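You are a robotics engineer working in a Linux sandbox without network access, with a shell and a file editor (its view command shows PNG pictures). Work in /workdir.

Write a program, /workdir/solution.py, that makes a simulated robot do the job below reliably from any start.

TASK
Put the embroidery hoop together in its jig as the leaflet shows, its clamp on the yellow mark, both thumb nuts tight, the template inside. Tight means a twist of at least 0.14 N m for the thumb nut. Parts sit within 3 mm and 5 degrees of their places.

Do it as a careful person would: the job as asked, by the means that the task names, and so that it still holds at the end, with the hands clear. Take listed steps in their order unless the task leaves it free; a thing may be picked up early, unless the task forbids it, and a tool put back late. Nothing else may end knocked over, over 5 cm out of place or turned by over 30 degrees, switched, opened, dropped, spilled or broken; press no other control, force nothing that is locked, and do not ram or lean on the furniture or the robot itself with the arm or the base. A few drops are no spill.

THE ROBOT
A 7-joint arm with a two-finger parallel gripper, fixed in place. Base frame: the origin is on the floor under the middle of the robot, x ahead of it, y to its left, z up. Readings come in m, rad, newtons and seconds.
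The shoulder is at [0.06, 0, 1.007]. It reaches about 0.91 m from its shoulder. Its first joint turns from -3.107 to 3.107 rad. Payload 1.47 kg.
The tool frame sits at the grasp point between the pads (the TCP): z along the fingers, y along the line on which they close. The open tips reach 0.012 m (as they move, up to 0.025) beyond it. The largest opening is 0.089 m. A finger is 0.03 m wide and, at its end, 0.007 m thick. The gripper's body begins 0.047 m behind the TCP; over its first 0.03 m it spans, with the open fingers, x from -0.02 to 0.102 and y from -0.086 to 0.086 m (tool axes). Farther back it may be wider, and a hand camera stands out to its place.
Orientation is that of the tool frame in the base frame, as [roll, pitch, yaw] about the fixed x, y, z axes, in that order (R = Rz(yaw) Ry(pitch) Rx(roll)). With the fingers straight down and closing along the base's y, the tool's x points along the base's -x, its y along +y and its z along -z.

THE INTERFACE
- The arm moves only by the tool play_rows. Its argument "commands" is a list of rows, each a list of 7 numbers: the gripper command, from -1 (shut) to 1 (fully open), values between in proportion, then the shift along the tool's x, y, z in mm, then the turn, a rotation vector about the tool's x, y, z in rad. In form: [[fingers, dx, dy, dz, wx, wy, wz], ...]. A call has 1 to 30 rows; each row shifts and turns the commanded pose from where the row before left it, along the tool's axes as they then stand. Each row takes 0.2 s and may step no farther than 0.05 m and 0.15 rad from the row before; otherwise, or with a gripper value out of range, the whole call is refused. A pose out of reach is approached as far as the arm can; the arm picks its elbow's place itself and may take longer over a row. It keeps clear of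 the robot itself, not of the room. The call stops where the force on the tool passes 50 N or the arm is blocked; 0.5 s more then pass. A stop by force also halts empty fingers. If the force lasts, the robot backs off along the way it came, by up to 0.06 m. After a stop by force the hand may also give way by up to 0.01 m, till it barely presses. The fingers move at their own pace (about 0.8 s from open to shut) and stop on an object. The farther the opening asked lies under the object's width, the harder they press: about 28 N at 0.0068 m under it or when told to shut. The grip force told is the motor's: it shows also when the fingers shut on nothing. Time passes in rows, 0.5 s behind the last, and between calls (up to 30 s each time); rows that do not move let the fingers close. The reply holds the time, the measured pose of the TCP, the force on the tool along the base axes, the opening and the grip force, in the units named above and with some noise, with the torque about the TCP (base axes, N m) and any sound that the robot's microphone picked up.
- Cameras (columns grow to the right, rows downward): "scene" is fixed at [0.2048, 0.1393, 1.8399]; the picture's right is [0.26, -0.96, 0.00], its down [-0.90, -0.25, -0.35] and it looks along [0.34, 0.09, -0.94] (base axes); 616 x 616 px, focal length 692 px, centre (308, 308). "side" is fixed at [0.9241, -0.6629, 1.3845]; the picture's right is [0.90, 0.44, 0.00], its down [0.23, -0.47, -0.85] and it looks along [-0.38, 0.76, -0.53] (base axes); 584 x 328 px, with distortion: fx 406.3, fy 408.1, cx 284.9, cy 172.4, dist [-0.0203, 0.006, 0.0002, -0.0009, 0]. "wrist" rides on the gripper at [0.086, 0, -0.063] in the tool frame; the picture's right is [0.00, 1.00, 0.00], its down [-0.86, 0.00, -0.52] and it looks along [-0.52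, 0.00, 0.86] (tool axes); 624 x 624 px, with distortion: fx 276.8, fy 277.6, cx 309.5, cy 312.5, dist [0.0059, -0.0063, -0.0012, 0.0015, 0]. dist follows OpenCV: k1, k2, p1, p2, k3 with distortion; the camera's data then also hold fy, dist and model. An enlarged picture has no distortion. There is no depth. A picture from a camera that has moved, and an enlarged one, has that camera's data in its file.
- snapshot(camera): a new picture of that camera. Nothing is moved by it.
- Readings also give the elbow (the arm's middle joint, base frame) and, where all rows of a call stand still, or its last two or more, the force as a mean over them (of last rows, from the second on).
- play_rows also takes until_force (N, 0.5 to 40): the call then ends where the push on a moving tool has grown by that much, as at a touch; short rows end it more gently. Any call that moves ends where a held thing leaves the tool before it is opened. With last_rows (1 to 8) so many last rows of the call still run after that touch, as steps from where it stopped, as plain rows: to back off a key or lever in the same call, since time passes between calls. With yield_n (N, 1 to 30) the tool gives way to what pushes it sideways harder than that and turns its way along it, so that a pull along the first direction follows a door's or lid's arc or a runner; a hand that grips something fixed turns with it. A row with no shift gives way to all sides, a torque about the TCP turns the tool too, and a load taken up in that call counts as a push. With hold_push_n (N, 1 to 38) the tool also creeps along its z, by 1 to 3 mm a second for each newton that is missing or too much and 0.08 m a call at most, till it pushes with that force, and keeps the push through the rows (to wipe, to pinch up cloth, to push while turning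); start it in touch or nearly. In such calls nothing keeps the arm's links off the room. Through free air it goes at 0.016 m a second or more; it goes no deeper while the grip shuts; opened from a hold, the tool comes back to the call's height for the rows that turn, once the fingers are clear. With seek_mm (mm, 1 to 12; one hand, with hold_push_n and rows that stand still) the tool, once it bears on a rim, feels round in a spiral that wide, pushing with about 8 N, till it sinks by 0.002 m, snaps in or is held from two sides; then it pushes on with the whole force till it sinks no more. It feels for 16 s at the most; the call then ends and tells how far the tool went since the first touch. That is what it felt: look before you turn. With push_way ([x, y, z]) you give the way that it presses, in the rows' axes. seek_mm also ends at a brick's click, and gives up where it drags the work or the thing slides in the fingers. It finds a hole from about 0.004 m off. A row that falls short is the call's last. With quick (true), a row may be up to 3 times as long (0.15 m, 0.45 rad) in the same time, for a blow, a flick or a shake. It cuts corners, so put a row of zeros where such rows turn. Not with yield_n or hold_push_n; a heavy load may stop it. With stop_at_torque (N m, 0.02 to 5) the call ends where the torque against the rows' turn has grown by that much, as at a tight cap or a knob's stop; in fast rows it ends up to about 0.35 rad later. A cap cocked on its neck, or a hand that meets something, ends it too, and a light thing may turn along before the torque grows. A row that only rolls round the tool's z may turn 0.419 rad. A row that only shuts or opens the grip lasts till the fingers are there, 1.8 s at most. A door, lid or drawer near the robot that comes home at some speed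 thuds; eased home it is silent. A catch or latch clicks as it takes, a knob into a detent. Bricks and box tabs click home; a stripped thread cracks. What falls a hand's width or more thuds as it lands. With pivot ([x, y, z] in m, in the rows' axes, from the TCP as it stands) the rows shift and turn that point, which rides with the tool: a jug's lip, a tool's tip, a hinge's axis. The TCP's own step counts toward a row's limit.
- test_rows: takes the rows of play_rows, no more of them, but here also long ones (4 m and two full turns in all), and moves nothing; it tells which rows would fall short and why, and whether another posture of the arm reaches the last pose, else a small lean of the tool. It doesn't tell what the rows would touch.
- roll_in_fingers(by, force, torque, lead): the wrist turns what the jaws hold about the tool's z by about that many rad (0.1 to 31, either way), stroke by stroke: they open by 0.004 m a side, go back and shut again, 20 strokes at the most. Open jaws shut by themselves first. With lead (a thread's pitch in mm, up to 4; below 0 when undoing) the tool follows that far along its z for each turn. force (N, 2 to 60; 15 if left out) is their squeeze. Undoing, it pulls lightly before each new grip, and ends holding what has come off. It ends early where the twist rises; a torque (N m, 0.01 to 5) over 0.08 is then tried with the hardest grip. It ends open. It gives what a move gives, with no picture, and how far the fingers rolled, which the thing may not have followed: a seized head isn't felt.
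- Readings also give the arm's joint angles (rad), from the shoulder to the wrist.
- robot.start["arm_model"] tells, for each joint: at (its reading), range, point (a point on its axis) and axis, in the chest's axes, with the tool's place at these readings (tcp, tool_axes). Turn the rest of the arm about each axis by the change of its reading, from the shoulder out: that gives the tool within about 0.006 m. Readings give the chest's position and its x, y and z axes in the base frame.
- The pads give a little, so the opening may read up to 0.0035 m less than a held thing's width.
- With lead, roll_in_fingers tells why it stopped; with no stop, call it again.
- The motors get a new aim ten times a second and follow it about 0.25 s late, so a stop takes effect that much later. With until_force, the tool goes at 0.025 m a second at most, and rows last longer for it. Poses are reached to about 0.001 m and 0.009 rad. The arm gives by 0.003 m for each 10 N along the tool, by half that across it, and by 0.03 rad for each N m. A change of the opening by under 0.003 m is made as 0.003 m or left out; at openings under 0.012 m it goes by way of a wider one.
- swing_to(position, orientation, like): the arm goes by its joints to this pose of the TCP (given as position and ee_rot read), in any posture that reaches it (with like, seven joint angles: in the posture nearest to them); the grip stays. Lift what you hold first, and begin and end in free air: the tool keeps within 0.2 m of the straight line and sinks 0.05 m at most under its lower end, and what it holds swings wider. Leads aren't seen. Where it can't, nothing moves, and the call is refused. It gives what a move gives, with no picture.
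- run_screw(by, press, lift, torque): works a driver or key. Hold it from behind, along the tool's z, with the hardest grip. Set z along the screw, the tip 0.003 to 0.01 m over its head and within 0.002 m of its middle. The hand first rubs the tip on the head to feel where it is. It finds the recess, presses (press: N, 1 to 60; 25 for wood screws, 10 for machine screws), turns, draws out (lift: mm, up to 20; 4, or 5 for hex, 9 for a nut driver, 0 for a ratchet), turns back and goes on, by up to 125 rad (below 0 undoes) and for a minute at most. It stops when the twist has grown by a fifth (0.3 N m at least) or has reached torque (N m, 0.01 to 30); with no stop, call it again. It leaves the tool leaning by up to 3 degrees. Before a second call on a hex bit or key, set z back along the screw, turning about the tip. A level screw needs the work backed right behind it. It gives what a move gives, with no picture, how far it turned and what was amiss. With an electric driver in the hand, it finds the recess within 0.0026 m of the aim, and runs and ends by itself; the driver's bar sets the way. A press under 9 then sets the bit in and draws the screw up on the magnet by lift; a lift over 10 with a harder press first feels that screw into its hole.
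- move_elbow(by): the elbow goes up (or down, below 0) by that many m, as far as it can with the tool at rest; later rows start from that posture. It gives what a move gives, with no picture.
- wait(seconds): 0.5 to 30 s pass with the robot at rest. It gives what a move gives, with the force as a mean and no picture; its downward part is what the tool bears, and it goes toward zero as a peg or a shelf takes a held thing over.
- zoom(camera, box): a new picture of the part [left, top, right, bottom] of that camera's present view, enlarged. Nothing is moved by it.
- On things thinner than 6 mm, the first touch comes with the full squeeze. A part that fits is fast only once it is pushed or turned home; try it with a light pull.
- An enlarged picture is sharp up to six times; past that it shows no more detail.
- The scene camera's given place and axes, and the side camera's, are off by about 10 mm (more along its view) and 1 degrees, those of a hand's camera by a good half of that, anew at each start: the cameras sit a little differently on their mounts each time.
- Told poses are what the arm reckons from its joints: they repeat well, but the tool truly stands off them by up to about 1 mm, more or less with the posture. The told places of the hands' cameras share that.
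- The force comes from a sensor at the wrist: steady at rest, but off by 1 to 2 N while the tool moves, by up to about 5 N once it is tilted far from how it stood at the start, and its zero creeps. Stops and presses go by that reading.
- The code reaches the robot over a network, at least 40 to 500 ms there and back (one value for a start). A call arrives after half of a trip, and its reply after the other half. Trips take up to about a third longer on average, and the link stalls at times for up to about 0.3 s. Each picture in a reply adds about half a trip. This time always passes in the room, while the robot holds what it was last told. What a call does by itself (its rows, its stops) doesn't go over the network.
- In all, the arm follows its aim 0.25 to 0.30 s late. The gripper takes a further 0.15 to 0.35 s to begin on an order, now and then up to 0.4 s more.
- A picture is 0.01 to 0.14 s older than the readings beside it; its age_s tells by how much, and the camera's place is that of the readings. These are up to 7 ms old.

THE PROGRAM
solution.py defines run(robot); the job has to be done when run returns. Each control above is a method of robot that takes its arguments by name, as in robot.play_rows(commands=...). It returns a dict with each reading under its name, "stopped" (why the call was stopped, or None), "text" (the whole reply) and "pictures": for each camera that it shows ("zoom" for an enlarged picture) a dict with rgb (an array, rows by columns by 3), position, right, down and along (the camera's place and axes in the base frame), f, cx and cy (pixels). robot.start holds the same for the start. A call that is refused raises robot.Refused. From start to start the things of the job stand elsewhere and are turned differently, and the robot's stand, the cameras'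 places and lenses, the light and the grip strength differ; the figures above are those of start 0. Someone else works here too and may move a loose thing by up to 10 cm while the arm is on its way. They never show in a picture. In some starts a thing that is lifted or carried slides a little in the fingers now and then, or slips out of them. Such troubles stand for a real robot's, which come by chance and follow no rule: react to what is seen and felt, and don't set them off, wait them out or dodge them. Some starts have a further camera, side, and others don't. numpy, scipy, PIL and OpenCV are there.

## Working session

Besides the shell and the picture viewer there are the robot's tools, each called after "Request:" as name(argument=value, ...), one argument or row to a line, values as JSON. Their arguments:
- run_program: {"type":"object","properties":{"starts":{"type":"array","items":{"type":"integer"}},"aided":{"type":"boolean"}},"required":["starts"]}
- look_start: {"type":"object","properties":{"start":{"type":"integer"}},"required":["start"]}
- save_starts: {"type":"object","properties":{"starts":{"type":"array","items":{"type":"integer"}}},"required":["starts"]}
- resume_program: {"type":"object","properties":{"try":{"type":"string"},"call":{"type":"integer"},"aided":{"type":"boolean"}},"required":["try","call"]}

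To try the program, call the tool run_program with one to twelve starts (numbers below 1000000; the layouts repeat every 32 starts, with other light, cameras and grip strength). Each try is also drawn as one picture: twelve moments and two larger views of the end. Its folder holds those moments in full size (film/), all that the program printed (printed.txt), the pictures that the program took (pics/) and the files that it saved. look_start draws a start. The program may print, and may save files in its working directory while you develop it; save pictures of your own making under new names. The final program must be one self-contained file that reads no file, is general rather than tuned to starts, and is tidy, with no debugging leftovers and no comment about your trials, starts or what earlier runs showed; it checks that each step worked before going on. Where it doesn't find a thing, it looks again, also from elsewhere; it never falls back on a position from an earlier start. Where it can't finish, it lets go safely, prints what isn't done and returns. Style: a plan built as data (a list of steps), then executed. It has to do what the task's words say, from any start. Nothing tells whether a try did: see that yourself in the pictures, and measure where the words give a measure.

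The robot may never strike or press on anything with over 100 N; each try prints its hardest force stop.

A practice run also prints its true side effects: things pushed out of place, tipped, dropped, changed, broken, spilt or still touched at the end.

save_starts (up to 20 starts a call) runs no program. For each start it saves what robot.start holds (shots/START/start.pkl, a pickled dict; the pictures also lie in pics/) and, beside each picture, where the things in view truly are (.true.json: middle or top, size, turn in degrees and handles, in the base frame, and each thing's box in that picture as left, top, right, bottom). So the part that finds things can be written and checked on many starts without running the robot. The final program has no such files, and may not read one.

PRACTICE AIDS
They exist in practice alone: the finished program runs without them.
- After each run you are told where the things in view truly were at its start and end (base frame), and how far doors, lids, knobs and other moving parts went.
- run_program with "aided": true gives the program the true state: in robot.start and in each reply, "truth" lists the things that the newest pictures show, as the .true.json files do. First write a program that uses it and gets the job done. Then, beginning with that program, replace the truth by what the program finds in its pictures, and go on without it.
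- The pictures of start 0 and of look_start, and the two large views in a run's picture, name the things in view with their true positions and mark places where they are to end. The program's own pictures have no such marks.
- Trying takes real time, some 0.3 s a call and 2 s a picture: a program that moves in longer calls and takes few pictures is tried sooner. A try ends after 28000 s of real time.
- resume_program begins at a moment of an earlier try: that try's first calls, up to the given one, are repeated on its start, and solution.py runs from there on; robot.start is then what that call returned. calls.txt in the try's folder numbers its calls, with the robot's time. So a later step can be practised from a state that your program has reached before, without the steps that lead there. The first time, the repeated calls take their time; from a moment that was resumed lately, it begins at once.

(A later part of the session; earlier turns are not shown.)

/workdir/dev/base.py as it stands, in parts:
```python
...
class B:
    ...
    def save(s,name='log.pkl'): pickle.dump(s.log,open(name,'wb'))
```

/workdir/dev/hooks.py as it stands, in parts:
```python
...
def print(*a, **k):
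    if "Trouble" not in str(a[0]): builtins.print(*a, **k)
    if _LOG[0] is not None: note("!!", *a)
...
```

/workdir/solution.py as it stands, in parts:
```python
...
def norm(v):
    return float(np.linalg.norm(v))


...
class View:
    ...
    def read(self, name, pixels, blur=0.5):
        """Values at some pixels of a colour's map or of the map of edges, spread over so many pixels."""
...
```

Request:
run_program(
  starts=[16,17,18,19,20,21],
)

```text
start 16: the program ran to its end; ended at 898 s after 458 calls; force stops 0; side effects: none; picture: runs/027_start16/film.png
truly, at the start (base frame, m): outer ring middle [0.296, 0.266, 0.751], turned -86.0 degrees; inner ring middle [0.878, -0.008, 0.761], turned 142.0 degrees; hoop arm middle [0.671, -0.1, 0.769], turned -45.0 degrees; hoop arm middle [0.715, -0.056, 0.769], turned -45.0 degrees; centring template middle [0.463, 0.469, 0.76], turned 19.0 degrees; thumb nut middle [0.576, -0.011, 0.754], turned 67.0 degrees; thumb nut middle [0.451, 0.09, 0.754], turned 66.0 degrees; hoop jig middle [0.646, 0.207, 0.763], turned -45.0 degrees; orange banded cone middle [0.204, 0.383, 0.787], turned 115.0 degrees; hoop board middle [0.668, 0.23, 0.743], turned -45.0 degrees; purple banded cone middle [0.259, 0.438, 0.787], turned -105.0 degrees
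truly, at the end (base frame, m): outer ring middle [0.641, 0.203, 0.767], turned -45.0 degrees; inner ring middle [0.647, 0.208, 0.777], turned 134.0 degrees; hoop arm middle [0.572, 0.284, 0.787], turned 135.0 degrees; hoop arm middle [0.722, 0.132, 0.787], turned -45.0 degrees; centring template middle [0.648, 0.208, 0.776], turned 49.0 degrees; thumb nut middle [0.699, 0.156, 0.79], turned 58.0 degrees; thumb nut middle [0.595, 0.261, 0.79], turned 25.0 degrees; hoop jig middle [0.646, 0.207, 0.763], turned -45.0 degrees; hoop board middle [0.668, 0.23, 0.743], turned -45.0 degrees
truly, parts that move: order carton right bottom flap turns from 90 (shut) to 0 (open) degrees: -0 at the start, -0 to -0 on the way, -0 at the end
Next: the outer ring in the jig, its clamp on the yellow mark
Next: the inner ring in the outer ring
Next: the right arm on its ear
Next: the left arm on its ear
Next: the right thumb nut, tight
The thumb nut stands a twist of 0.19 N m
Next: the left thumb nut, tight
The thumb nut stands a twist of 0.19 N m
Next: the template inside the hoop

start 17: the program ran to its end; ended at 870 s after 426 calls; force stops 0; side effects: none; picture: runs/027_start17/film.png
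truly, at the start (base frame, m): outer ring middle [0.208, 0.478, 0.751], turned 127.0 degrees; inner ring middle [0.792, 0.194, 0.761], turned -137.0 degrees; hoop arm middle [0.53, 0.042, 0.769], turned -45.0 degrees; hoop arm middle [0.573, 0.085, 0.769], turned -45.0 degrees; centring template middle [0.366, 0.637, 0.76], turned -161.0 degrees; thumb nut middle [0.439, 0.143, 0.754], turned -154.0 degrees; thumb nut middle [0.304, 0.202, 0.754], turned 44.0 degrees; arm rest middle [0.552, 0.064, 0.753], turned -45.0 degrees; hoop jig middle [0.504, 0.348, 0.763], turned -45.0 degrees; hoop board middle [0.527, 0.371, 0.743], turned -45.0 degrees
truly, at the end (base frame, m): outer ring middle [0.501, 0.345, 0.767], turned -45.0 degrees; inner ring middle [0.507, 0.35, 0.777], turned -45.0 degrees; hoop arm middle [0.43, 0.425, 0.787], turned 137.0 degrees; hoop arm middle [0.582, 0.275, 0.787], turned -44.0 degrees; centring template middle [0.506, 0.349, 0.776], turned -163.0 degrees; thumb nut middle [0.559, 0.298, 0.79], turned 166.0 degrees; thumb nut middle [0.454, 0.402, 0.79], turned 95.0 degrees; hoop jig middle [0.504, 0.348, 0.763], turned -45.0 degrees; hoop board middle [0.527, 0.371, 0.743], turned -45.0 degrees; arm rest middle [0.552, 0.063, 0.753], turned -45.0 degrees
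truly, parts that move: order carton right wall turns from 90 (shut) to 0 (open) degrees: 2 at the start, 2 to 2 on the way, 2 at the end; order carton right top flap turns from 90 (shut) to 0 (open) degrees: -0 at the start, -0 to -0 on the way, -0 at the end
Next: the outer ring in the jig, its clamp on the yellow mark
Next: the inner ring in the outer ring
Next: the right arm on its ear
Next: the left arm on its ear
Next: the right thumb nut, tight
The thumb nut stands a twist of 0.19 N m
Next: the left thumb nut, tight
The thumb nut stands a twist of 0.19 N m
Next: the template inside the hoop

start 18: the program ran to its end; ended at 848 s after 425 calls; force stops 0; side effects: none; picture: runs/027_start18/film.png
truly, at the start (base frame, m): outer ring middle [0.291, 0.259, 0.751], turned 157.0 degrees; inner ring middle [0.876, -0.053, 0.761], turned -38.0 degrees; hoop arm middle [0.671, -0.1, 0.769], turned -45.0 degrees; hoop arm middle [0.715, -0.056, 0.769], turned -45.0 degrees; centring template middle [0.47, 0.496, 0.76], turned -142.0 degrees; thumb nut middle [0.558, -0.042, 0.754], turned 102.0 degrees; thumb nut middle [0.572, 0.009, 0.754], turned -153.0 degrees; hoop jig middle [0.646, 0.207, 0.763], turned -45.0 degrees; orange banded cone middle [0.204, 0.383, 0.787], turned 115.0 degrees; hoop board middle [0.668, 0.23, 0.743], turned -45.0 degrees; purple banded cone middle [0.259, 0.438, 0.787], turned -105.0 degrees
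truly, at the end (base frame, m): outer ring middle [0.642, 0.203, 0.767], turned -45.0 degrees; inner ring middle [0.647, 0.209, 0.777], turned -46.0 degrees; hoop arm middle [0.572, 0.284, 0.787], turned 135.0 degrees; hoop arm middle [0.722, 0.133, 0.787], turned -44.0 degrees; centring template middle [0.648, 0.209, 0.776], turned -83.0 degrees; thumb nut middle [0.595, 0.261, 0.79], turned 91.0 degrees; thumb nut middle [0.699, 0.156, 0.79], turned 166.0 degrees; hoop jig middle [0.646, 0.207, 0.763], turned -45.0 degrees; hoop board middle [0.668, 0.23, 0.743], turned -45.0 degrees
truly, parts that move: order carton right bottom flap turns from 90 (shut) to 0 (open) degrees: -0 at the start, -0 to -0 on the way, -0 at the end; order carton right wall turns from 90 (shut) to 0 (open) degrees: 2 at the start, 2 to 2 on the way, 2 at the end
Next: the outer ring in the jig, its clamp on the yellow mark
Next: the inner ring in the outer ring
Next: the right arm on its ear
Next: the left arm on its ear
Next: the right thumb nut, tight
The thumb nut stands a twist of 0.19 N m
Next: the left thumb nut, tight
The thumb nut stands a twist of 0.19 N m
Next: the template inside the hoop

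start 19: the program ran to its end; ended at 1107 s after 484 calls; force stops 0; side effects: none; picture: runs/027_start19/film.png
truly, at the start (base frame, m): outer ring middle [0.327, 0.306, 0.751], turned -123.0 degrees; inner ring middle [0.884, 0.02, 0.761], turned -29.0 degrees; hoop arm middle [0.671, -0.1, 0.769], turned -45.0 degrees; hoop arm middle [0.715, -0.056, 0.769], turned -45.0 degrees; centring template middle [0.472, 0.485, 0.76], turned -100.0 degrees; thumb nut middle [0.559, -0.081, 0.754], turned -115.0 degrees; thumb nut middle [0.567, 0.402, 0.754], turned 101.0 degrees; purple banded cone middle [0.259, 0.438, 0.787], turned -105.0 degrees; order label middle [0.311, 0.559, 0.815], turned -45.0 degrees; orange banded cone middle [0.204, 0.383, 0.787], turned 115.0 degrees; teal banded cone middle [0.204, 0.494, 0.787], turned -175.0 degrees; label feeder middle [0.33, 0.577, 0.777], turned -45.0 degrees; pink banded cone middle [0.148, 0.438, 0.787], turned 45.0 degrees; hoop jig middle [0.646, 0.207, 0.763], turned -45.0 degrees; hoop board middle [0.668, 0.23, 0.743], turned -45.0 degrees; leaflet middle [0.809, 0.37, 0.879], turned -45.0 degrees
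truly, at the end (base frame, m): outer ring middle [0.642, 0.203, 0.767], turned -45.0 degrees; inner ring middle [0.647, 0.209, 0.777], turned -46.0 degrees; hoop arm middle [0.571, 0.286, 0.787], turned 135.0 degrees; hoop arm middle [0.722, 0.134, 0.787], turned -43.0 degrees; centring template middle [0.647, 0.209, 0.776], turned -59.0 degrees; thumb nut middle [0.698, 0.156, 0.79], turned -133.0 degrees; thumb nut middle [0.595, 0.262, 0.79], turned -121.0 degrees; hoop jig middle [0.646, 0.207, 0.763], turned -45.0 degrees; hoop board middle [0.668, 0.23, 0.743], turned -45.0 degrees
truly, parts that move: order carton right bottom flap turns from 90 (shut) to 0 (open) degrees: -0 at the start, -0 to -0 on the way, -0 at the end; order carton back bottom flap turns from 90 (shut) to 0 (open) degrees: 0 at the start, 0 to 0 on the way, 0 at the end; order carton back top flap turns from 90 (shut) to 0 (open) degrees: 0 at the start, 0 to 0 on the way, 0 at the end; order carton right wall turns from 90 (shut) to 0 (open) degrees: 2 at the start, 2 to 2 on the way, 2 at the end; order carton back wall turns from 90 (shut) to 0 (open) degrees: 178 at the start, 178 to 178 on the way, 178 at the end
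Next: the outer ring in the jig, its clamp on the yellow mark
Next: the inner ring in the outer ring
Next: the right arm on its ear
Next: the left arm on its ear
Next: the right thumb nut, tight
The thumb nut stands a twist of 0.19 N m
Next: the left thumb nut, tight
The thumb nut stands a twist of 0.19 N m
Next: the template inside the hoop
Trouble: the part slipped in the fingers
Next: the template inside the hoop

start 20: the program ran to its end; ended at 982 s after 492 calls; force stops 0; side effects: none; picture: runs/027_start20/film.png
truly, at the start (base frame, m): outer ring middle [0.036, 0.379, 0.751], turned -115.0 degrees; inner ring middle [0.632, 0.562, 0.761], turned 31.0 degrees; hoop arm middle [0.545, 0.354, 0.769], turned 0.0 degrees; hoop arm middle [0.545, 0.416, 0.769], turned 0.0 degrees; centring template middle [-0.002, 0.635, 0.76], turned -64.0 degrees; thumb nut middle [0.451, 0.36, 0.754], turned -58.0 degrees; thumb nut middle [0.298, 0.29, 0.754], turned 152.0 degrees; orange banded cone middle [-0.127, 0.365, 0.787], turned 160.0 degrees; purple banded cone middle [-0.127, 0.443, 0.787], turned -60.0 degrees; pink banded cone middle [-0.205, 0.365, 0.787], turned 90.0 degrees; teal banded cone middle [-0.205, 0.443, 0.787], turned -130.0 degrees; order label middle [-0.175, 0.565, 0.815], turned 0.0 degrees; label feeder middle [-0.175, 0.591, 0.777], turned 0.0 degrees; hoop jig middle [0.31, 0.553, 0.763], turned 0.0 degrees
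truly, at the end (base frame, m): outer ring middle [0.31, 0.548, 0.767], turned 0.0 degrees; inner ring middle [0.309, 0.555, 0.777], turned 0.0 degrees; hoop arm middle [0.202, 0.556, 0.787], turned -180.0 degrees; hoop arm middle [0.416, 0.554, 0.787], turned 1.0 degrees; centring template middle [0.309, 0.555, 0.776], turned -98.0 degrees; thumb nut middle [0.383, 0.554, 0.79], turned -67.0 degrees; thumb nut middle [0.235, 0.556, 0.79], turned 109.0 degrees; hoop jig middle [0.31, 0.553, 0.763], turned 0.0 degrees; hoop board middle [0.31, 0.585, 0.743], turned 0.0 degrees
truly, parts that move: order carton right wall turns from 90 (shut) to 0 (open) degrees: 2 at the start, 2 to 2 on the way, 2 at the end; order carton back wall turns from 90 (shut) to 0 (open) degrees: 178 at the start, 178 to 178 on the way, 178 at the end
Next: the outer ring in the jig, its clamp on the yellow mark
Trouble: the part slipped in the fingers
Next: the outer ring in the jig, its clamp on the yellow mark
Next: the inner ring in the outer ring
Next: the right arm on its ear
Next: the left arm on its ear
Next: the right thumb nut, tight
Trouble: the part slipped in the fingers
Next: the right thumb nut, tight
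The thumb nut stands a twist of 0.19 N m
Next: the left thumb nut, tight
The thumb nut stands a twist of 0.19 N m
Next: the template inside the hoop

start 21: the program ran to its end; ended at 948 s after 469 calls; force stops 0; side effects: none; picture: runs/027_start21/film.png
truly, at the start (base frame, m): outer ring middle [0.295, 0.286, 0.751], turned -30.0 degrees; inner ring middle [0.889, -0.019, 0.761], turned -146.0 degrees; hoop arm middle [0.671, -0.1, 0.769], turned -45.0 degrees; hoop arm middle [0.715, -0.056, 0.769], turned -45.0 degrees; centring template middle [0.463, 0.365, 0.76], turned -49.0 degrees; thumb nut middle [0.435, 0.128, 0.754], turned 94.0 degrees; thumb nut middle [0.412, 0.221, 0.754], turned 70.0 degrees; arm rest middle [0.693, -0.078, 0.753], turned -45.0 degrees; hoop jig middle [0.646, 0.207, 0.763], turned -45.0 degrees; hoop board middle [0.668, 0.23, 0.743], turned -45.0 degrees
truly, at the end (base frame, m): outer ring middle [0.642, 0.203, 0.767], turned -45.0 degrees; inner ring middle [0.647, 0.209, 0.777], turned -45.0 degrees; hoop arm middle [0.572, 0.285, 0.787], turned 136.0 degrees; hoop arm middle [0.723, 0.134, 0.787], turned -45.0 degrees; centring template middle [0.647, 0.209, 0.776], turned -79.0 degrees; thumb nut middle [0.7, 0.157, 0.79], turned 52.0 degrees; thumb nut middle [0.595, 0.261, 0.79], turned -3.0 degrees; hoop jig middle [0.646, 0.207, 0.763], turned -45.0 degrees; hoop board middle [0.668, 0.23, 0.743], turned -45.0 degrees
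truly, parts that move: order carton right bottom flap turns from 90 (shut) to 0 (open) degrees: -0 at the start, -0 to -0 on the way, -0 at the end; order carton right wall turns from 90 (shut) to 0 (open) degrees: 2 at the start, 2 to 2 on the way, 2 at the end; order carton back bottom flap turns from 90 (shut) to 0 (open) degrees: 0 at the start, 0 to 0 on the way, 0 at the end
Next: the outer ring in the jig, its clamp on the yellow mark
Next: the inner ring in the outer ring
Next: the right arm on its ear
Next: the left arm on its ear
Next: the right thumb nut, tight
The thumb nut stands a twist of 0.19 N m
Next: the left thumb nut, tight
Trouble: the thumb nut isn't where it was seen
Next: the left thumb nut, tight
The thumb nut stands a twist of 0.19 N m
Next: the template inside the hoop
```

```bash
cd /workdir && md5sum solution.py dev/final_v6.py && ls runs | tail -7 && cat > dev/verdict.py <<'E'
# measures true end poses (copied from run_program replies) against the seats in the jig's frame
import numpy as np,sys
D={}
exec(open('/workdir/dev/ends.py').read())
for s,(jig,outer,inner,a1,a2,tem,n1,n2) in D.items():
    a=np.radians(jig[3]); R=np.array([[np.cos(a),-np.sin(a)],[np.sin(a),np.cos(a)]])
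    o=np.array(jig[:2])+R@[0,.002]          # the jig's box middle lies 2 mm toward its mark
    def loc(p): return R.T@(np.array(p[:2])-o)*1000
    def off(p,x,y,z):
        l=loc(p); return float(np.linalg.norm([abs(l[0])-x if x else l[0],l[1]-y,(p[2]-z)*1000]))
    def ang(p,per,add=0): return abs((p[3]-jig[3]-add+per/2)%per-per/2)
    d=[off(outer,0,-7,.767),off(inner,0,0,.777),off(a1,107,0,.787),off(a2,107,0,.787),off(tem,0,0,.776),off(n1,74,0,.790),off(n2,74,0,.790)]
    g=[ang(outer,360),ang(inner,180)]+[ang(p,360,180*(loc(p)[0]<0)) for p in (a1,a2)]
    both=loc(a1)[0]*loc(a2)[0]<0 and loc(n1)[0]*loc(n2)[0]<0
    print(s,'mm',np.round(d,1),'deg',g,'OK' if max(d)<3 and max(g)<5 and both else 'FAIL')
E
cat > dev/ends.py <<'E'
D[16]=[(.646,.207,.763,-45),(.641,.203,.767,-45),(.647,.208,.777,134),(.572,.284,.787,135),(.722,.132,.787,-45),(.648,.208,.776),(.699,.156,.79),(.595,.261,.79)]
D[17]=[(.504,.348,.763,-45),(.501,.345,.767,-45),(.507,.35,.777,-45),(.43,.425,.787,137),(.582,.275,.787,-44),(.506,.349,.776),(.559,.298,.79),(.454,.402,.79)]
D[18]=[(.646,.207,.763,-45),(.642,.203,.767,-45),(.647,.209,.777,-46),(.572,.284,.787,135),(.722,.133,.787,-44),(.648,.209,.776),(.595,.261,.79),(.699,.156,.79)]
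D[19]=[(.646,.207,.763,-45),(.642,.203,.767,-45),(.647,.209,.777,-46),(.571,.286,.787,135),(.722,.134,.787,-43),(.647,.209,.776),(.698,.156,.79),(.595,.262,.79)]
D[20]=[(.31,.553,.763,0),(.31,.548,.767,0),(.309,.555,.777,0),(.202,.556,.787,-180),(.416,.554,.787,1),(.309,.555,.776),(.383,.554,.79),(.235,.556,.79)]
D[21]=[(.646,.207,.763,-45),(.642,.203,.767,-45),(.647,.209,.777,-45),(.572,.285,.787,136),(.723,.134,.787,-45),(.647,.209,.776),(.7,.157,.79),(.595,.261,.79)]
E
python dev/verdict.py; ls runs/027_start16/film; python - <<'E'
from PIL import Image
out=Image.new('RGB',(1560,800))
for k,s in enumerate(range(16,22)):
    im=Image.open(f'/workdir/runs/027_start{s}/film.png').convert('RGB')
    out.paste(im.crop((60,600,580,1000)),((k%3)*520,(k//3)*400))
out.save('/workdir/dev/ends_a.png')
E
```

```text
c311ad797b511f4ea94cc443d4f950dc  solution.py
c311ad797b511f4ea94cc443d4f950dc  dev/final_v6.py
026_start79
027_start16
027_start17
027_start18
027_start19
027_start20
027_start21
16 mm [1.5 0.6 0.3 1.3 0.7 0.7 0.3] deg [0.0, 1.0, np.float64(0.0), np.float64(0.0)] OK
17 mm [0.8 1.7 0.3 1.6 0.7 1.6 0.9] deg [0.0, 0.0, np.float64(2.0), np.float64(1.0)] OK
18 mm [0.7 0.7 0.3 1.1 0.8 0.3 0.7] deg [0.0, 1.0, np.float64(0.0), np.float64(1.0)] OK
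19 mm [0.7 0.7 2.1 1.6 0.7 1.7 1.3] deg [0.0, 1.0, np.float64(0.0), np.float64(2.0)] OK
20 mm [0.  1.  1.4 1.4 1.  1.4 1.4] deg [0.0, 0.0, np.float64(0.0), np.float64(1.0)] OK
21 mm [0.7 0.7 1.  1.2 0.7 0.9 0.3] deg [0.0, 0.0, np.float64(1.0), np.float64(0.0)] OK
00_0s.png
01_37s.png
02_62s.png
03_99s.png
04_129s.png
05_179s.png
06_221s.png
07_310s.png
08_385s.png
09_637s.png
10_799s.png
11_898s.png
```

View /workdir/dev/ends_a.png

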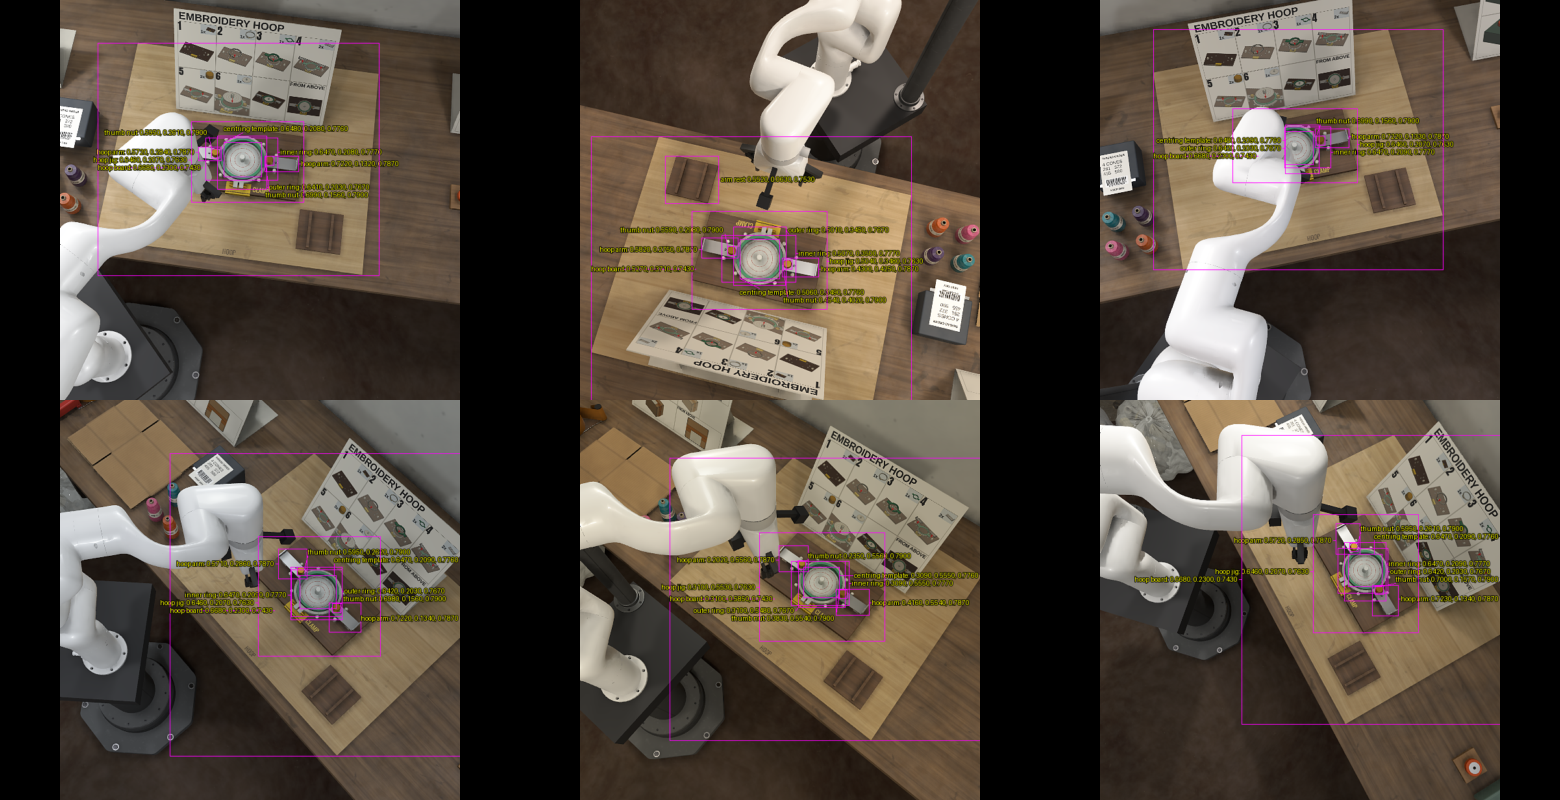

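Request:
run_program(
  starts=[22,23,24,25,26,27],
)

```text
start 22: the program ran to its end; ended at 888 s after 465 calls; force stops 0; side effects: none; picture: runs/028_start22/film.png
truly, at the start (base frame, m): outer ring middle [0.266, 0.436, 0.751], turned -17.0 degrees; inner ring middle [0.825, 0.107, 0.761], turned -148.0 degrees; hoop arm middle [0.565, 0.006, 0.769], turned -45.0 degrees; hoop arm middle [0.609, 0.05, 0.769], turned -45.0 degrees; centring template middle [0.375, 0.594, 0.76], turned -161.0 degrees; thumb nut middle [0.344, 0.14, 0.754], turned -113.0 degrees; thumb nut middle [0.332, 0.223, 0.754], turned -64.0 degrees; hoop jig middle [0.54, 0.313, 0.763], turned -45.0 degrees; hoop board middle [0.562, 0.336, 0.743], turned -45.0 degrees; orange banded cone middle [0.098, 0.489, 0.787], turned 115.0 degrees; purple banded cone middle [0.153, 0.544, 0.787], turned -105.0 degrees; order label middle [0.205, 0.665, 0.815], turned -45.0 degrees; pink banded cone middle [0.043, 0.544, 0.787], turned 45.0 degrees; teal banded cone middle [0.098, 0.6, 0.787], turned -175.0 degrees; leaflet middle [0.703, 0.476, 0.879], turned -45.0 degrees
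truly, at the end (base frame, m): outer ring middle [0.535, 0.31, 0.767], turned -45.0 degrees; inner ring middle [0.541, 0.314, 0.777], turned -45.0 degrees; hoop arm middle [0.465, 0.39, 0.787], turned 136.0 degrees; hoop arm middle [0.616, 0.239, 0.787], turned -44.0 degrees; centring template middle [0.541, 0.315, 0.776], turned -161.0 degrees; thumb nut middle [0.489, 0.367, 0.79], turned -152.0 degrees; thumb nut middle [0.593, 0.262, 0.79], turned -131.0 degrees; hoop jig middle [0.54, 0.313, 0.763], turned -45.0 degrees; hoop board middle [0.562, 0.336, 0.743], turned -45.0 degrees; arm rest middle [0.587, 0.028, 0.753], turned -45.0 degrees
truly, parts that move: order carton right bottom flap turns from 90 (shut) to 0 (open) degrees: -0 at the start, -0 to -0 on the way, -0 at the end
Next: the outer ring in the jig, its clamp on the yellow mark
Next: the inner ring in the outer ring
Next: the right arm on its ear
Next: the left arm on its ear
Next: the right thumb nut, tight
The thumb nut stands a twist of 0.19 N m
Next: the left thumb nut, tight
The thumb nut stands a twist of 0.19 N m
Next: the template inside the hoop

start 23: the program ran to its end; ended at 912 s after 408 calls; force stops 0; side effects: none; picture: runs/028_start23/film.png
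truly, at the start (base frame, m): outer ring middle [0.254, 0.374, 0.751], turned -59.0 degrees; inner ring middle [0.778, 0.113, 0.761], turned 45.0 degrees; hoop arm middle [0.6, -0.029, 0.769], turned -45.0 degrees; hoop arm middle [0.644, 0.015, 0.769], turned -45.0 degrees; centring template middle [0.393, 0.471, 0.76], turned -140.0 degrees; thumb nut middle [0.469, 0.027, 0.754], turned -90.0 degrees; thumb nut middle [0.409, 0.127, 0.754], turned 47.0 degrees; arm rest middle [0.622, -0.007, 0.753], turned -45.0 degrees; hoop jig middle [0.575, 0.278, 0.763], turned -45.0 degrees; hoop board middle [0.598, 0.3, 0.743], turned -45.0 degrees
truly, at the end (base frame, m): outer ring middle [0.571, 0.274, 0.767], turned -45.0 degrees; inner ring middle [0.577, 0.279, 0.777], turned 134.0 degrees; hoop arm middle [0.502, 0.355, 0.787], turned 134.0 degrees; hoop arm middle [0.652, 0.204, 0.787], turned -43.0 degrees; centring template middle [0.576, 0.279, 0.776], turned -170.0 degrees; thumb nut middle [0.525, 0.332, 0.79], turned -129.0 degrees; thumb nut middle [0.628, 0.226, 0.79], turned 10.0 degrees; hoop jig middle [0.575, 0.278, 0.763], turned -45.0 degrees; hoop board middle [0.598, 0.3, 0.743], turned -45.0 degrees; arm rest middle [0.622, -0.007, 0.753], turned -45.0 degrees
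truly, parts that move: order carton right bottom flap turns from 90 (shut) to 0 (open) degrees: -0 at the start, -0 to -0 on the way, -0 at the end; order carton right wall turns from 90 (shut) to 0 (open) degrees: 2 at the start, 2 to 2 on the way, 2 at the end; order carton back bottom flap turns from 90 (shut) to 0 (open) degrees: 0 at the start, 0 to 0 on the way, 0 at the end; order carton back top flap turns from 90 (shut) to 0 (open) degrees: 0 at the start, 0 to 0 on the way, 0 at the end; order carton back wall turns from 90 (shut) to 0 (open) degrees: 178 at the start, 178 to 178 on the way, 178 at the end
Next: the outer ring in the jig, its clamp on the yellow mark
Next: the inner ring in the outer ring
Next: the right arm on its ear
Next: the left arm on its ear
Next: the right thumb nut, tight
The thumb nut stands a twist of 0.19 N m
Next: the left thumb nut, tight
The thumb nut stands a twist of 0.19 N m
Next: the template inside the hoop

start 24: the program ran to its end; ended at 879 s after 416 calls; force stops 0; side effects: none; picture: runs/028_start24/film.png
truly, at the start (base frame, m): outer ring middle [0.321, 0.373, 0.751], turned -48.0 degrees; inner ring middle [0.873, 0.092, 0.761], turned -3.0 degrees; hoop arm middle [0.636, 0.006, 0.769], turned -45.0 degrees; hoop arm middle [0.68, 0.05, 0.769], turned -45.0 degrees; centring template middle [0.446, 0.591, 0.76], turned 167.0 degrees; thumb nut middle [0.721, -0.05, 0.754], turned 95.0 degrees; thumb nut middle [0.5, 0.184, 0.754], turned 53.0 degrees; orange banded cone middle [0.168, 0.489, 0.787], turned 115.0 degrees; purple banded cone middle [0.224, 0.544, 0.787], turned -105.0 degrees; pink banded cone middle [0.113, 0.544, 0.787], turned 45.0 degrees; teal banded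 cone middle [0.168, 0.6, 0.787], turned -175.0 degrees; order label middle [0.276, 0.665, 0.815], turned -45.0 degrees; label feeder middle [0.294, 0.683, 0.777], turned -45.0 degrees; hoop jig middle [0.61, 0.313, 0.763], turned -45.0 degrees; hoop board middle [0.633, 0.336, 0.743], turned -45.0 degrees
truly, at the end (base frame, m): outer ring middle [0.606, 0.309, 0.767], turned -45.0 degrees; inner ring middle [0.612, 0.314, 0.777], turned -45.0 degrees; hoop arm middle [0.537, 0.39, 0.787], turned 134.0 degrees; hoop arm middle [0.686, 0.238, 0.787], turned -46.0 degrees; centring template middle [0.612, 0.314, 0.776], turned 137.0 degrees; thumb nut middle [0.56, 0.367, 0.79], turned 87.0 degrees; thumb nut middle [0.664, 0.261, 0.79], turned 16.0 degrees; hoop jig middle [0.61, 0.313, 0.763], turned -45.0 degrees; hoop board middle [0.633, 0.336, 0.743], turned -45.0 degrees
truly, parts that move: order carton right bottom flap turns from 90 (shut) to 0 (open) degrees: -0 at the start, -0 to -0 on the way, -0 at the end; order carton back bottom flap turns from 90 (shut) to 0 (open) degrees: 0 at the start, 0 to 0 on the way, 0 at the end
Next: the outer ring in the jig, its clamp on the yellow mark
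Next: the inner ring in the outer ring
Next: the right arm on its ear
Next: the left arm on its ear
Next: the right thumb nut, tight
The thumb nut stands a twist of 0.19 N m
Next: the left thumb nut, tight
The thumb nut stands a twist of 0.19 N m
Next: the template inside the hoop

start 25: the program ran to its end; ended at 1141 s after 517 calls; force stops 0; side effects: none; picture: runs/028_start25/film.png
truly, at the start (base frame, m): outer ring middle [0.341, 0.465, 0.751], turned 48.0 degrees; inner ring middle [0.866, 0.138, 0.761], turned 40.0 degrees; hoop arm middle [0.671, 0.042, 0.769], turned -45.0 degrees; hoop arm middle [0.715, 0.085, 0.769], turned -45.0 degrees; centring template middle [0.437, 0.6, 0.76], turned -104.0 degrees; thumb nut middle [0.465, 0.25, 0.754], turned -144.0 degrees; thumb nut middle [0.575, 0.057, 0.754], turned 81.0 degrees; hoop jig middle [0.646, 0.348, 0.763], turned -45.0 degrees; hoop board middle [0.668, 0.371, 0.743], turned -45.0 degrees; arm rest middle [0.693, 0.063, 0.753], turned -45.0 degrees
truly, at the end (base frame, m): outer ring middle [0.642, 0.345, 0.767], turned -45.0 degrees; inner ring middle [0.647, 0.35, 0.777], turned 134.0 degrees; hoop arm middle [0.572, 0.426, 0.787], turned 136.0 degrees; hoop arm middle [0.722, 0.273, 0.787], turned -46.0 degrees; centring template middle [0.647, 0.351, 0.776], turned -44.0 degrees; thumb nut middle [0.699, 0.297, 0.79], turned 128.0 degrees; thumb nut middle [0.595, 0.403, 0.79], turned 41.0 degrees; hoop jig middle [0.646, 0.348, 0.763], turned -45.0 degrees
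truly, parts that move: order carton right bottom flap turns from 90 (shut) to 0 (open) degrees: -0 at the start, -0 to -0 on the way, -0 at the end; order carton back top flap turns from 90 (shut) to 0 (open) degrees: 0 at the start, 0 to 0 on the way, 0 at the end; order carton right wall turns from 90 (shut) to 0 (open) degrees: 2 at the start, 2 to 2 on the way, 2 at the end
Next: the outer ring in the jig, its clamp on the yellow mark
Next: the inner ring in the outer ring
Next: the right arm on its ear
Next: the left arm on its ear
Next: the right thumb nut, tight
Trouble: the part slipped in the fingers
Next: the right thumb nut, tight
Next: the right thumb nut, tight
The thumb nut stands a twist of 0.19 N m
Next: the left thumb nut, tight
The thumb nut stands a twist of 0.19 N m
Next: the template inside the hoop

start 26: the program ran to its end; ended at 827 s after 437 calls; force stops 0; side effects: none; picture: runs/028_start26/film.png
truly, at the start (base frame, m): outer ring middle [0.371, 0.071, 0.751], turned -158.0 degrees; inner ring middle [0.622, -0.538, 0.761], turned 168.0 degrees; hoop arm middle [0.354, -0.445, 0.769], turned -90.0 degrees; hoop arm middle [0.416, -0.445, 0.769], turned -90.0 degrees; centring template middle [0.603, 0.117, 0.76], turned 179.0 degrees; thumb nut middle [0.372, -0.072, 0.754], turned -92.0 degrees; thumb nut middle [0.412, -0.129, 0.754], turned 31.0 degrees; purple banded cone middle [0.443, 0.227, 0.787], turned -150.0 degrees; orange banded cone middle [0.365, 0.227, 0.787], turned 70.0 degrees; order label middle [0.565, 0.275, 0.815], turned -90.0 degrees; teal banded cone middle [0.443, 0.305, 0.787], turned 140.0 degrees; pink banded cone middle [0.365, 0.305, 0.787], turned 0.0 degrees; label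 feeder middle [0.591, 0.275, 0.777], turned -90.0 degrees; hoop jig middle [0.553, -0.21, 0.763], turned -90.0 degrees; hoop board middle [0.585, -0.21, 0.743], turned -90.0 degrees
truly, at the end (base frame, m): outer ring middle [0.548, -0.21, 0.767], turned -90.0 degrees; inner ring middle [0.555, -0.21, 0.777], turned 90.0 degrees; hoop arm middle [0.555, -0.102, 0.787], turned 91.0 degrees; hoop arm middle [0.556, -0.317, 0.787], turned -88.0 degrees; centring template middle [0.556, -0.21, 0.776], turned -120.0 degrees; thumb nut middle [0.555, -0.136, 0.79], turned -160.0 degrees; thumb nut middle [0.556, -0.284, 0.79], turned -8.0 degrees; hoop jig middle [0.553, -0.21, 0.763], turned -90.0 degrees; hoop board middle [0.585, -0.21, 0.743], turned -90.0 degrees; leaflet middle [0.784, -0.21, 0.879], turned -90.0 degrees; arm rest middle [0.385, -0.445, 0.753], turned -90.0 degrees
truly, parts that move: order carton right wall turns from 90 (shut) to 0 (open) degrees: 2 at the start, 2 to 2 on the way, 2 at the end; order carton back wall turns from 90 (shut) to 0 (open) degrees: 178 at the start, 178 to 178 on the way, 178 at the end; order carton back top flap turns from 90 (shut) to 0 (open) degrees: 0 at the start, 0 to 0 on the way, 0 at the end
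Next: the outer ring in the jig, its clamp on the yellow mark
Next: the inner ring in the outer ring
Next: the right arm on its ear
Next: the left arm on its ear
Next: the right thumb nut, tight
The thumb nut stands a twist of 0.19 N m
Next: the left thumb nut, tight
The thumb nut stands a twist of 0.19 N m
Next: the template inside the hoop

start 27: the program ran to its end; ended at 1017 s after 422 calls; force stops 0; side effects: none; picture: runs/028_start27/film.png
truly, at the start (base frame, m): outer ring middle [0.42, 0.17, 0.751], turned -128.0 degrees; inner ring middle [0.907, 0.042, 0.761], turned -132.0 degrees; hoop arm middle [0.671, -0.1, 0.769], turned -45.0 degrees; hoop arm middle [0.715, -0.056, 0.769], turned -45.0 degrees; centring template middle [0.457, 0.461, 0.76], turned 136.0 degrees; thumb nut middle [0.381, 0.306, 0.754], turned -167.0 degrees; thumb nut middle [0.518, 0.088, 0.754], turned 155.0 degrees; purple banded cone middle [0.259, 0.438, 0.787], turned -105.0 degrees; orange banded cone middle [0.204, 0.383, 0.787], turned 115.0 degrees; teal banded cone middle [0.204, 0.494, 0.787], turned -175.0 degrees; pink banded cone middle [0.149, 0.438, 0.787], turned 45.0 degrees; order label middle [0.311, 0.559, 0.815], turned -45.0 degrees; label feeder middle [0.33, 0.577, 0.777], turned -45.0 degrees; order carton right bottom flap middle [0.046, 0.534, 0.744], turned to -0.0 degrees (shut 90.0, open 0.0); order carton right wall middle [0.113, 0.601, 0.744], turned to 2.0 degrees (shut 90.0, open 0.0); order carton back bottom flap middle [0.022, 0.552, 0.751], turned to 0.0 degrees (shut 90.0, open 0.0)
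truly, at the end (base frame, m): outer ring middle [0.642, 0.203, 0.767], turned -45.0 degrees; inner ring middle [0.647, 0.208, 0.777], turned -46.0 degrees; hoop arm middle [0.572, 0.284, 0.787], turned 134.0 degrees; hoop arm middle [0.722, 0.132, 0.787], turned -45.0 degrees; centring template middle [0.648, 0.208, 0.776], turned 105.0 degrees; thumb nut middle [0.595, 0.261, 0.79], turned 121.0 degrees; thumb nut middle [0.699, 0.155, 0.79], turned 119.0 degrees; hoop jig middle [0.646, 0.207, 0.763], turned -45.0 degrees; hoop board middle [0.668, 0.23, 0.743], turned -45.0 degrees
truly, parts that move: order carton right bottom flap turns from 90 (shut) to 0 (open) degrees: -0 at the start, -0 to -0 on the way, -0 at the end; order carton right wall turns from 90 (shut) to 0 (open) degrees: 2 at the start, 2 to 2 on the way, 2 at the end; order carton back bottom flap turns from 90 (shut) to 0 (open) degrees: 0 at the start, 0 to 0 on the way, 0 at the end; order carton back wall turns from 90 (shut) to 0 (open) degrees: 178 at the start, 178 to 178 on the way, 178 at the end
Next: the outer ring in the jig, its clamp on the yellow mark
Next: the inner ring in the outer ring
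Next: the right arm on its ear
Next: the left arm on its ear
Next: the right thumb nut, tight
The thumb nut stands a twist of 0.19 N m
Next: the left thumb nut, tight
The thumb nut stands a twist of 0.19 N m
Next: the template inside the hoop
```

```bash
cd /workdir && cat >> dev/ends.py <<'E'
D[22]=[(.54,.313,.763,-45),(.535,.31,.767,-45),(.541,.314,.777,-45),(.465,.39,.787,136),(.616,.239,.787,-44),(.541,.315,.776),(.489,.367,.79),(.593,.262,.79)]
D[23]=[(.575,.278,.763,-45),(.571,.274,.767,-45),(.577,.279,.777,134),(.502,.355,.787,134),(.652,.204,.787,-43),(.576,.279,.776),(.525,.332,.79),(.628,.226,.79)]
D[24]=[(.61,.313,.763,-45),(.606,.309,.767,-45),(.612,.314,.777,-45),(.537,.39,.787,134),(.686,.238,.787,-46),(.612,.314,.776),(.56,.367,.79),(.664,.261,.79)]
D[25]=[(.646,.348,.763,-45),(.642,.345,.767,-45),(.647,.35,.777,134),(.572,.426,.787,136),(.722,.273,.787,-46),(.647,.351,.776),(.699,.297,.79),(.595,.403,.79)]
D[26]=[(.553,-.21,.763,-90),(.548,-.21,.767,-90),(.555,-.21,.777,90),(.555,-.102,.787,91),(.556,-.317,.787,-88),(.556,-.21,.776),(.555,-.136,.79),(.556,-.284,.79)]
D[27]=[(.646,.207,.763,-45),(.642,.203,.767,-45),(.647,.208,.777,-46),(.572,.284,.787,134),(.722,.132,.787,-45),(.648,.208,.776),(.595,.261,.79),(.699,.155,.79)]
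E
python dev/verdict.py | sed 's/np.float64//g'; python - <<'E'
from PIL import Image
out=Image.new('RGB',(1560,800))
for k,s in enumerate(range(22,28)):
    im=Image.open(f'/workdir/runs/028_start{s}/film.png').convert('RGB')
    out.paste(im.crop((60,600,580,1000)),((k%3)*520,(k//3)*400))
out.save('/workdir/dev/ends_b.png')
E
md5sum solution.py
```

```text
16 mm [1.5 0.6 0.3 1.3 0.7 0.7 0.3] deg [0.0, 1.0, (0.0), (0.0)] OK
17 mm [0.8 1.7 0.3 1.6 0.7 1.6 0.9] deg [0.0, 0.0, (2.0), (1.0)] OK
18 mm [0.7 0.7 0.3 1.1 0.8 0.3 0.7] deg [0.0, 1.0, (0.0), (1.0)] OK
19 mm [0.7 0.7 2.1 1.6 0.7 1.7 1.3] deg [0.0, 1.0, (0.0), (2.0)] OK
20 mm [0.  1.  1.4 1.4 1.  1.4 1.4] deg [0.0, 0.0, (0.0), (1.0)] OK
21 mm [0.7 0.7 1.  1.2 0.7 0.9 0.3] deg [0.0, 0.0, (1.0), (0.0)] OK
22 mm [1.6 0.6 0.8 1.1 0.7 0.3 0.7] deg [0.0, 0.0, (1.0), (1.0)] OK
23 mm [0.7 0.7 1.2 0.3 0.6 0.9 1.3] deg [0.0, 1.0, (1.0), (2.0)] OK
24 mm [0.7 0.7 1.2 1.3 0.7 0.9 1.1] deg [0.0, 0.0, (1.0), (1.0)] OK
25 mm [0.7 0.7 1.  1.3 1.6 0.7 1.3] deg [0.0, 1.0, (1.0), (1.0)] OK
26 mm [0. 0. 1. 1. 1. 0. 1.] deg [0.0, 0.0, (1.0), (2.0)] OK
27 mm [0.7 0.6 0.3 1.3 0.7 0.3 1.3] deg [0.0, 1.0, (1.0), (0.0)] OK
c311ad797b511f4ea94cc443d4f950dc  solution.py
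```

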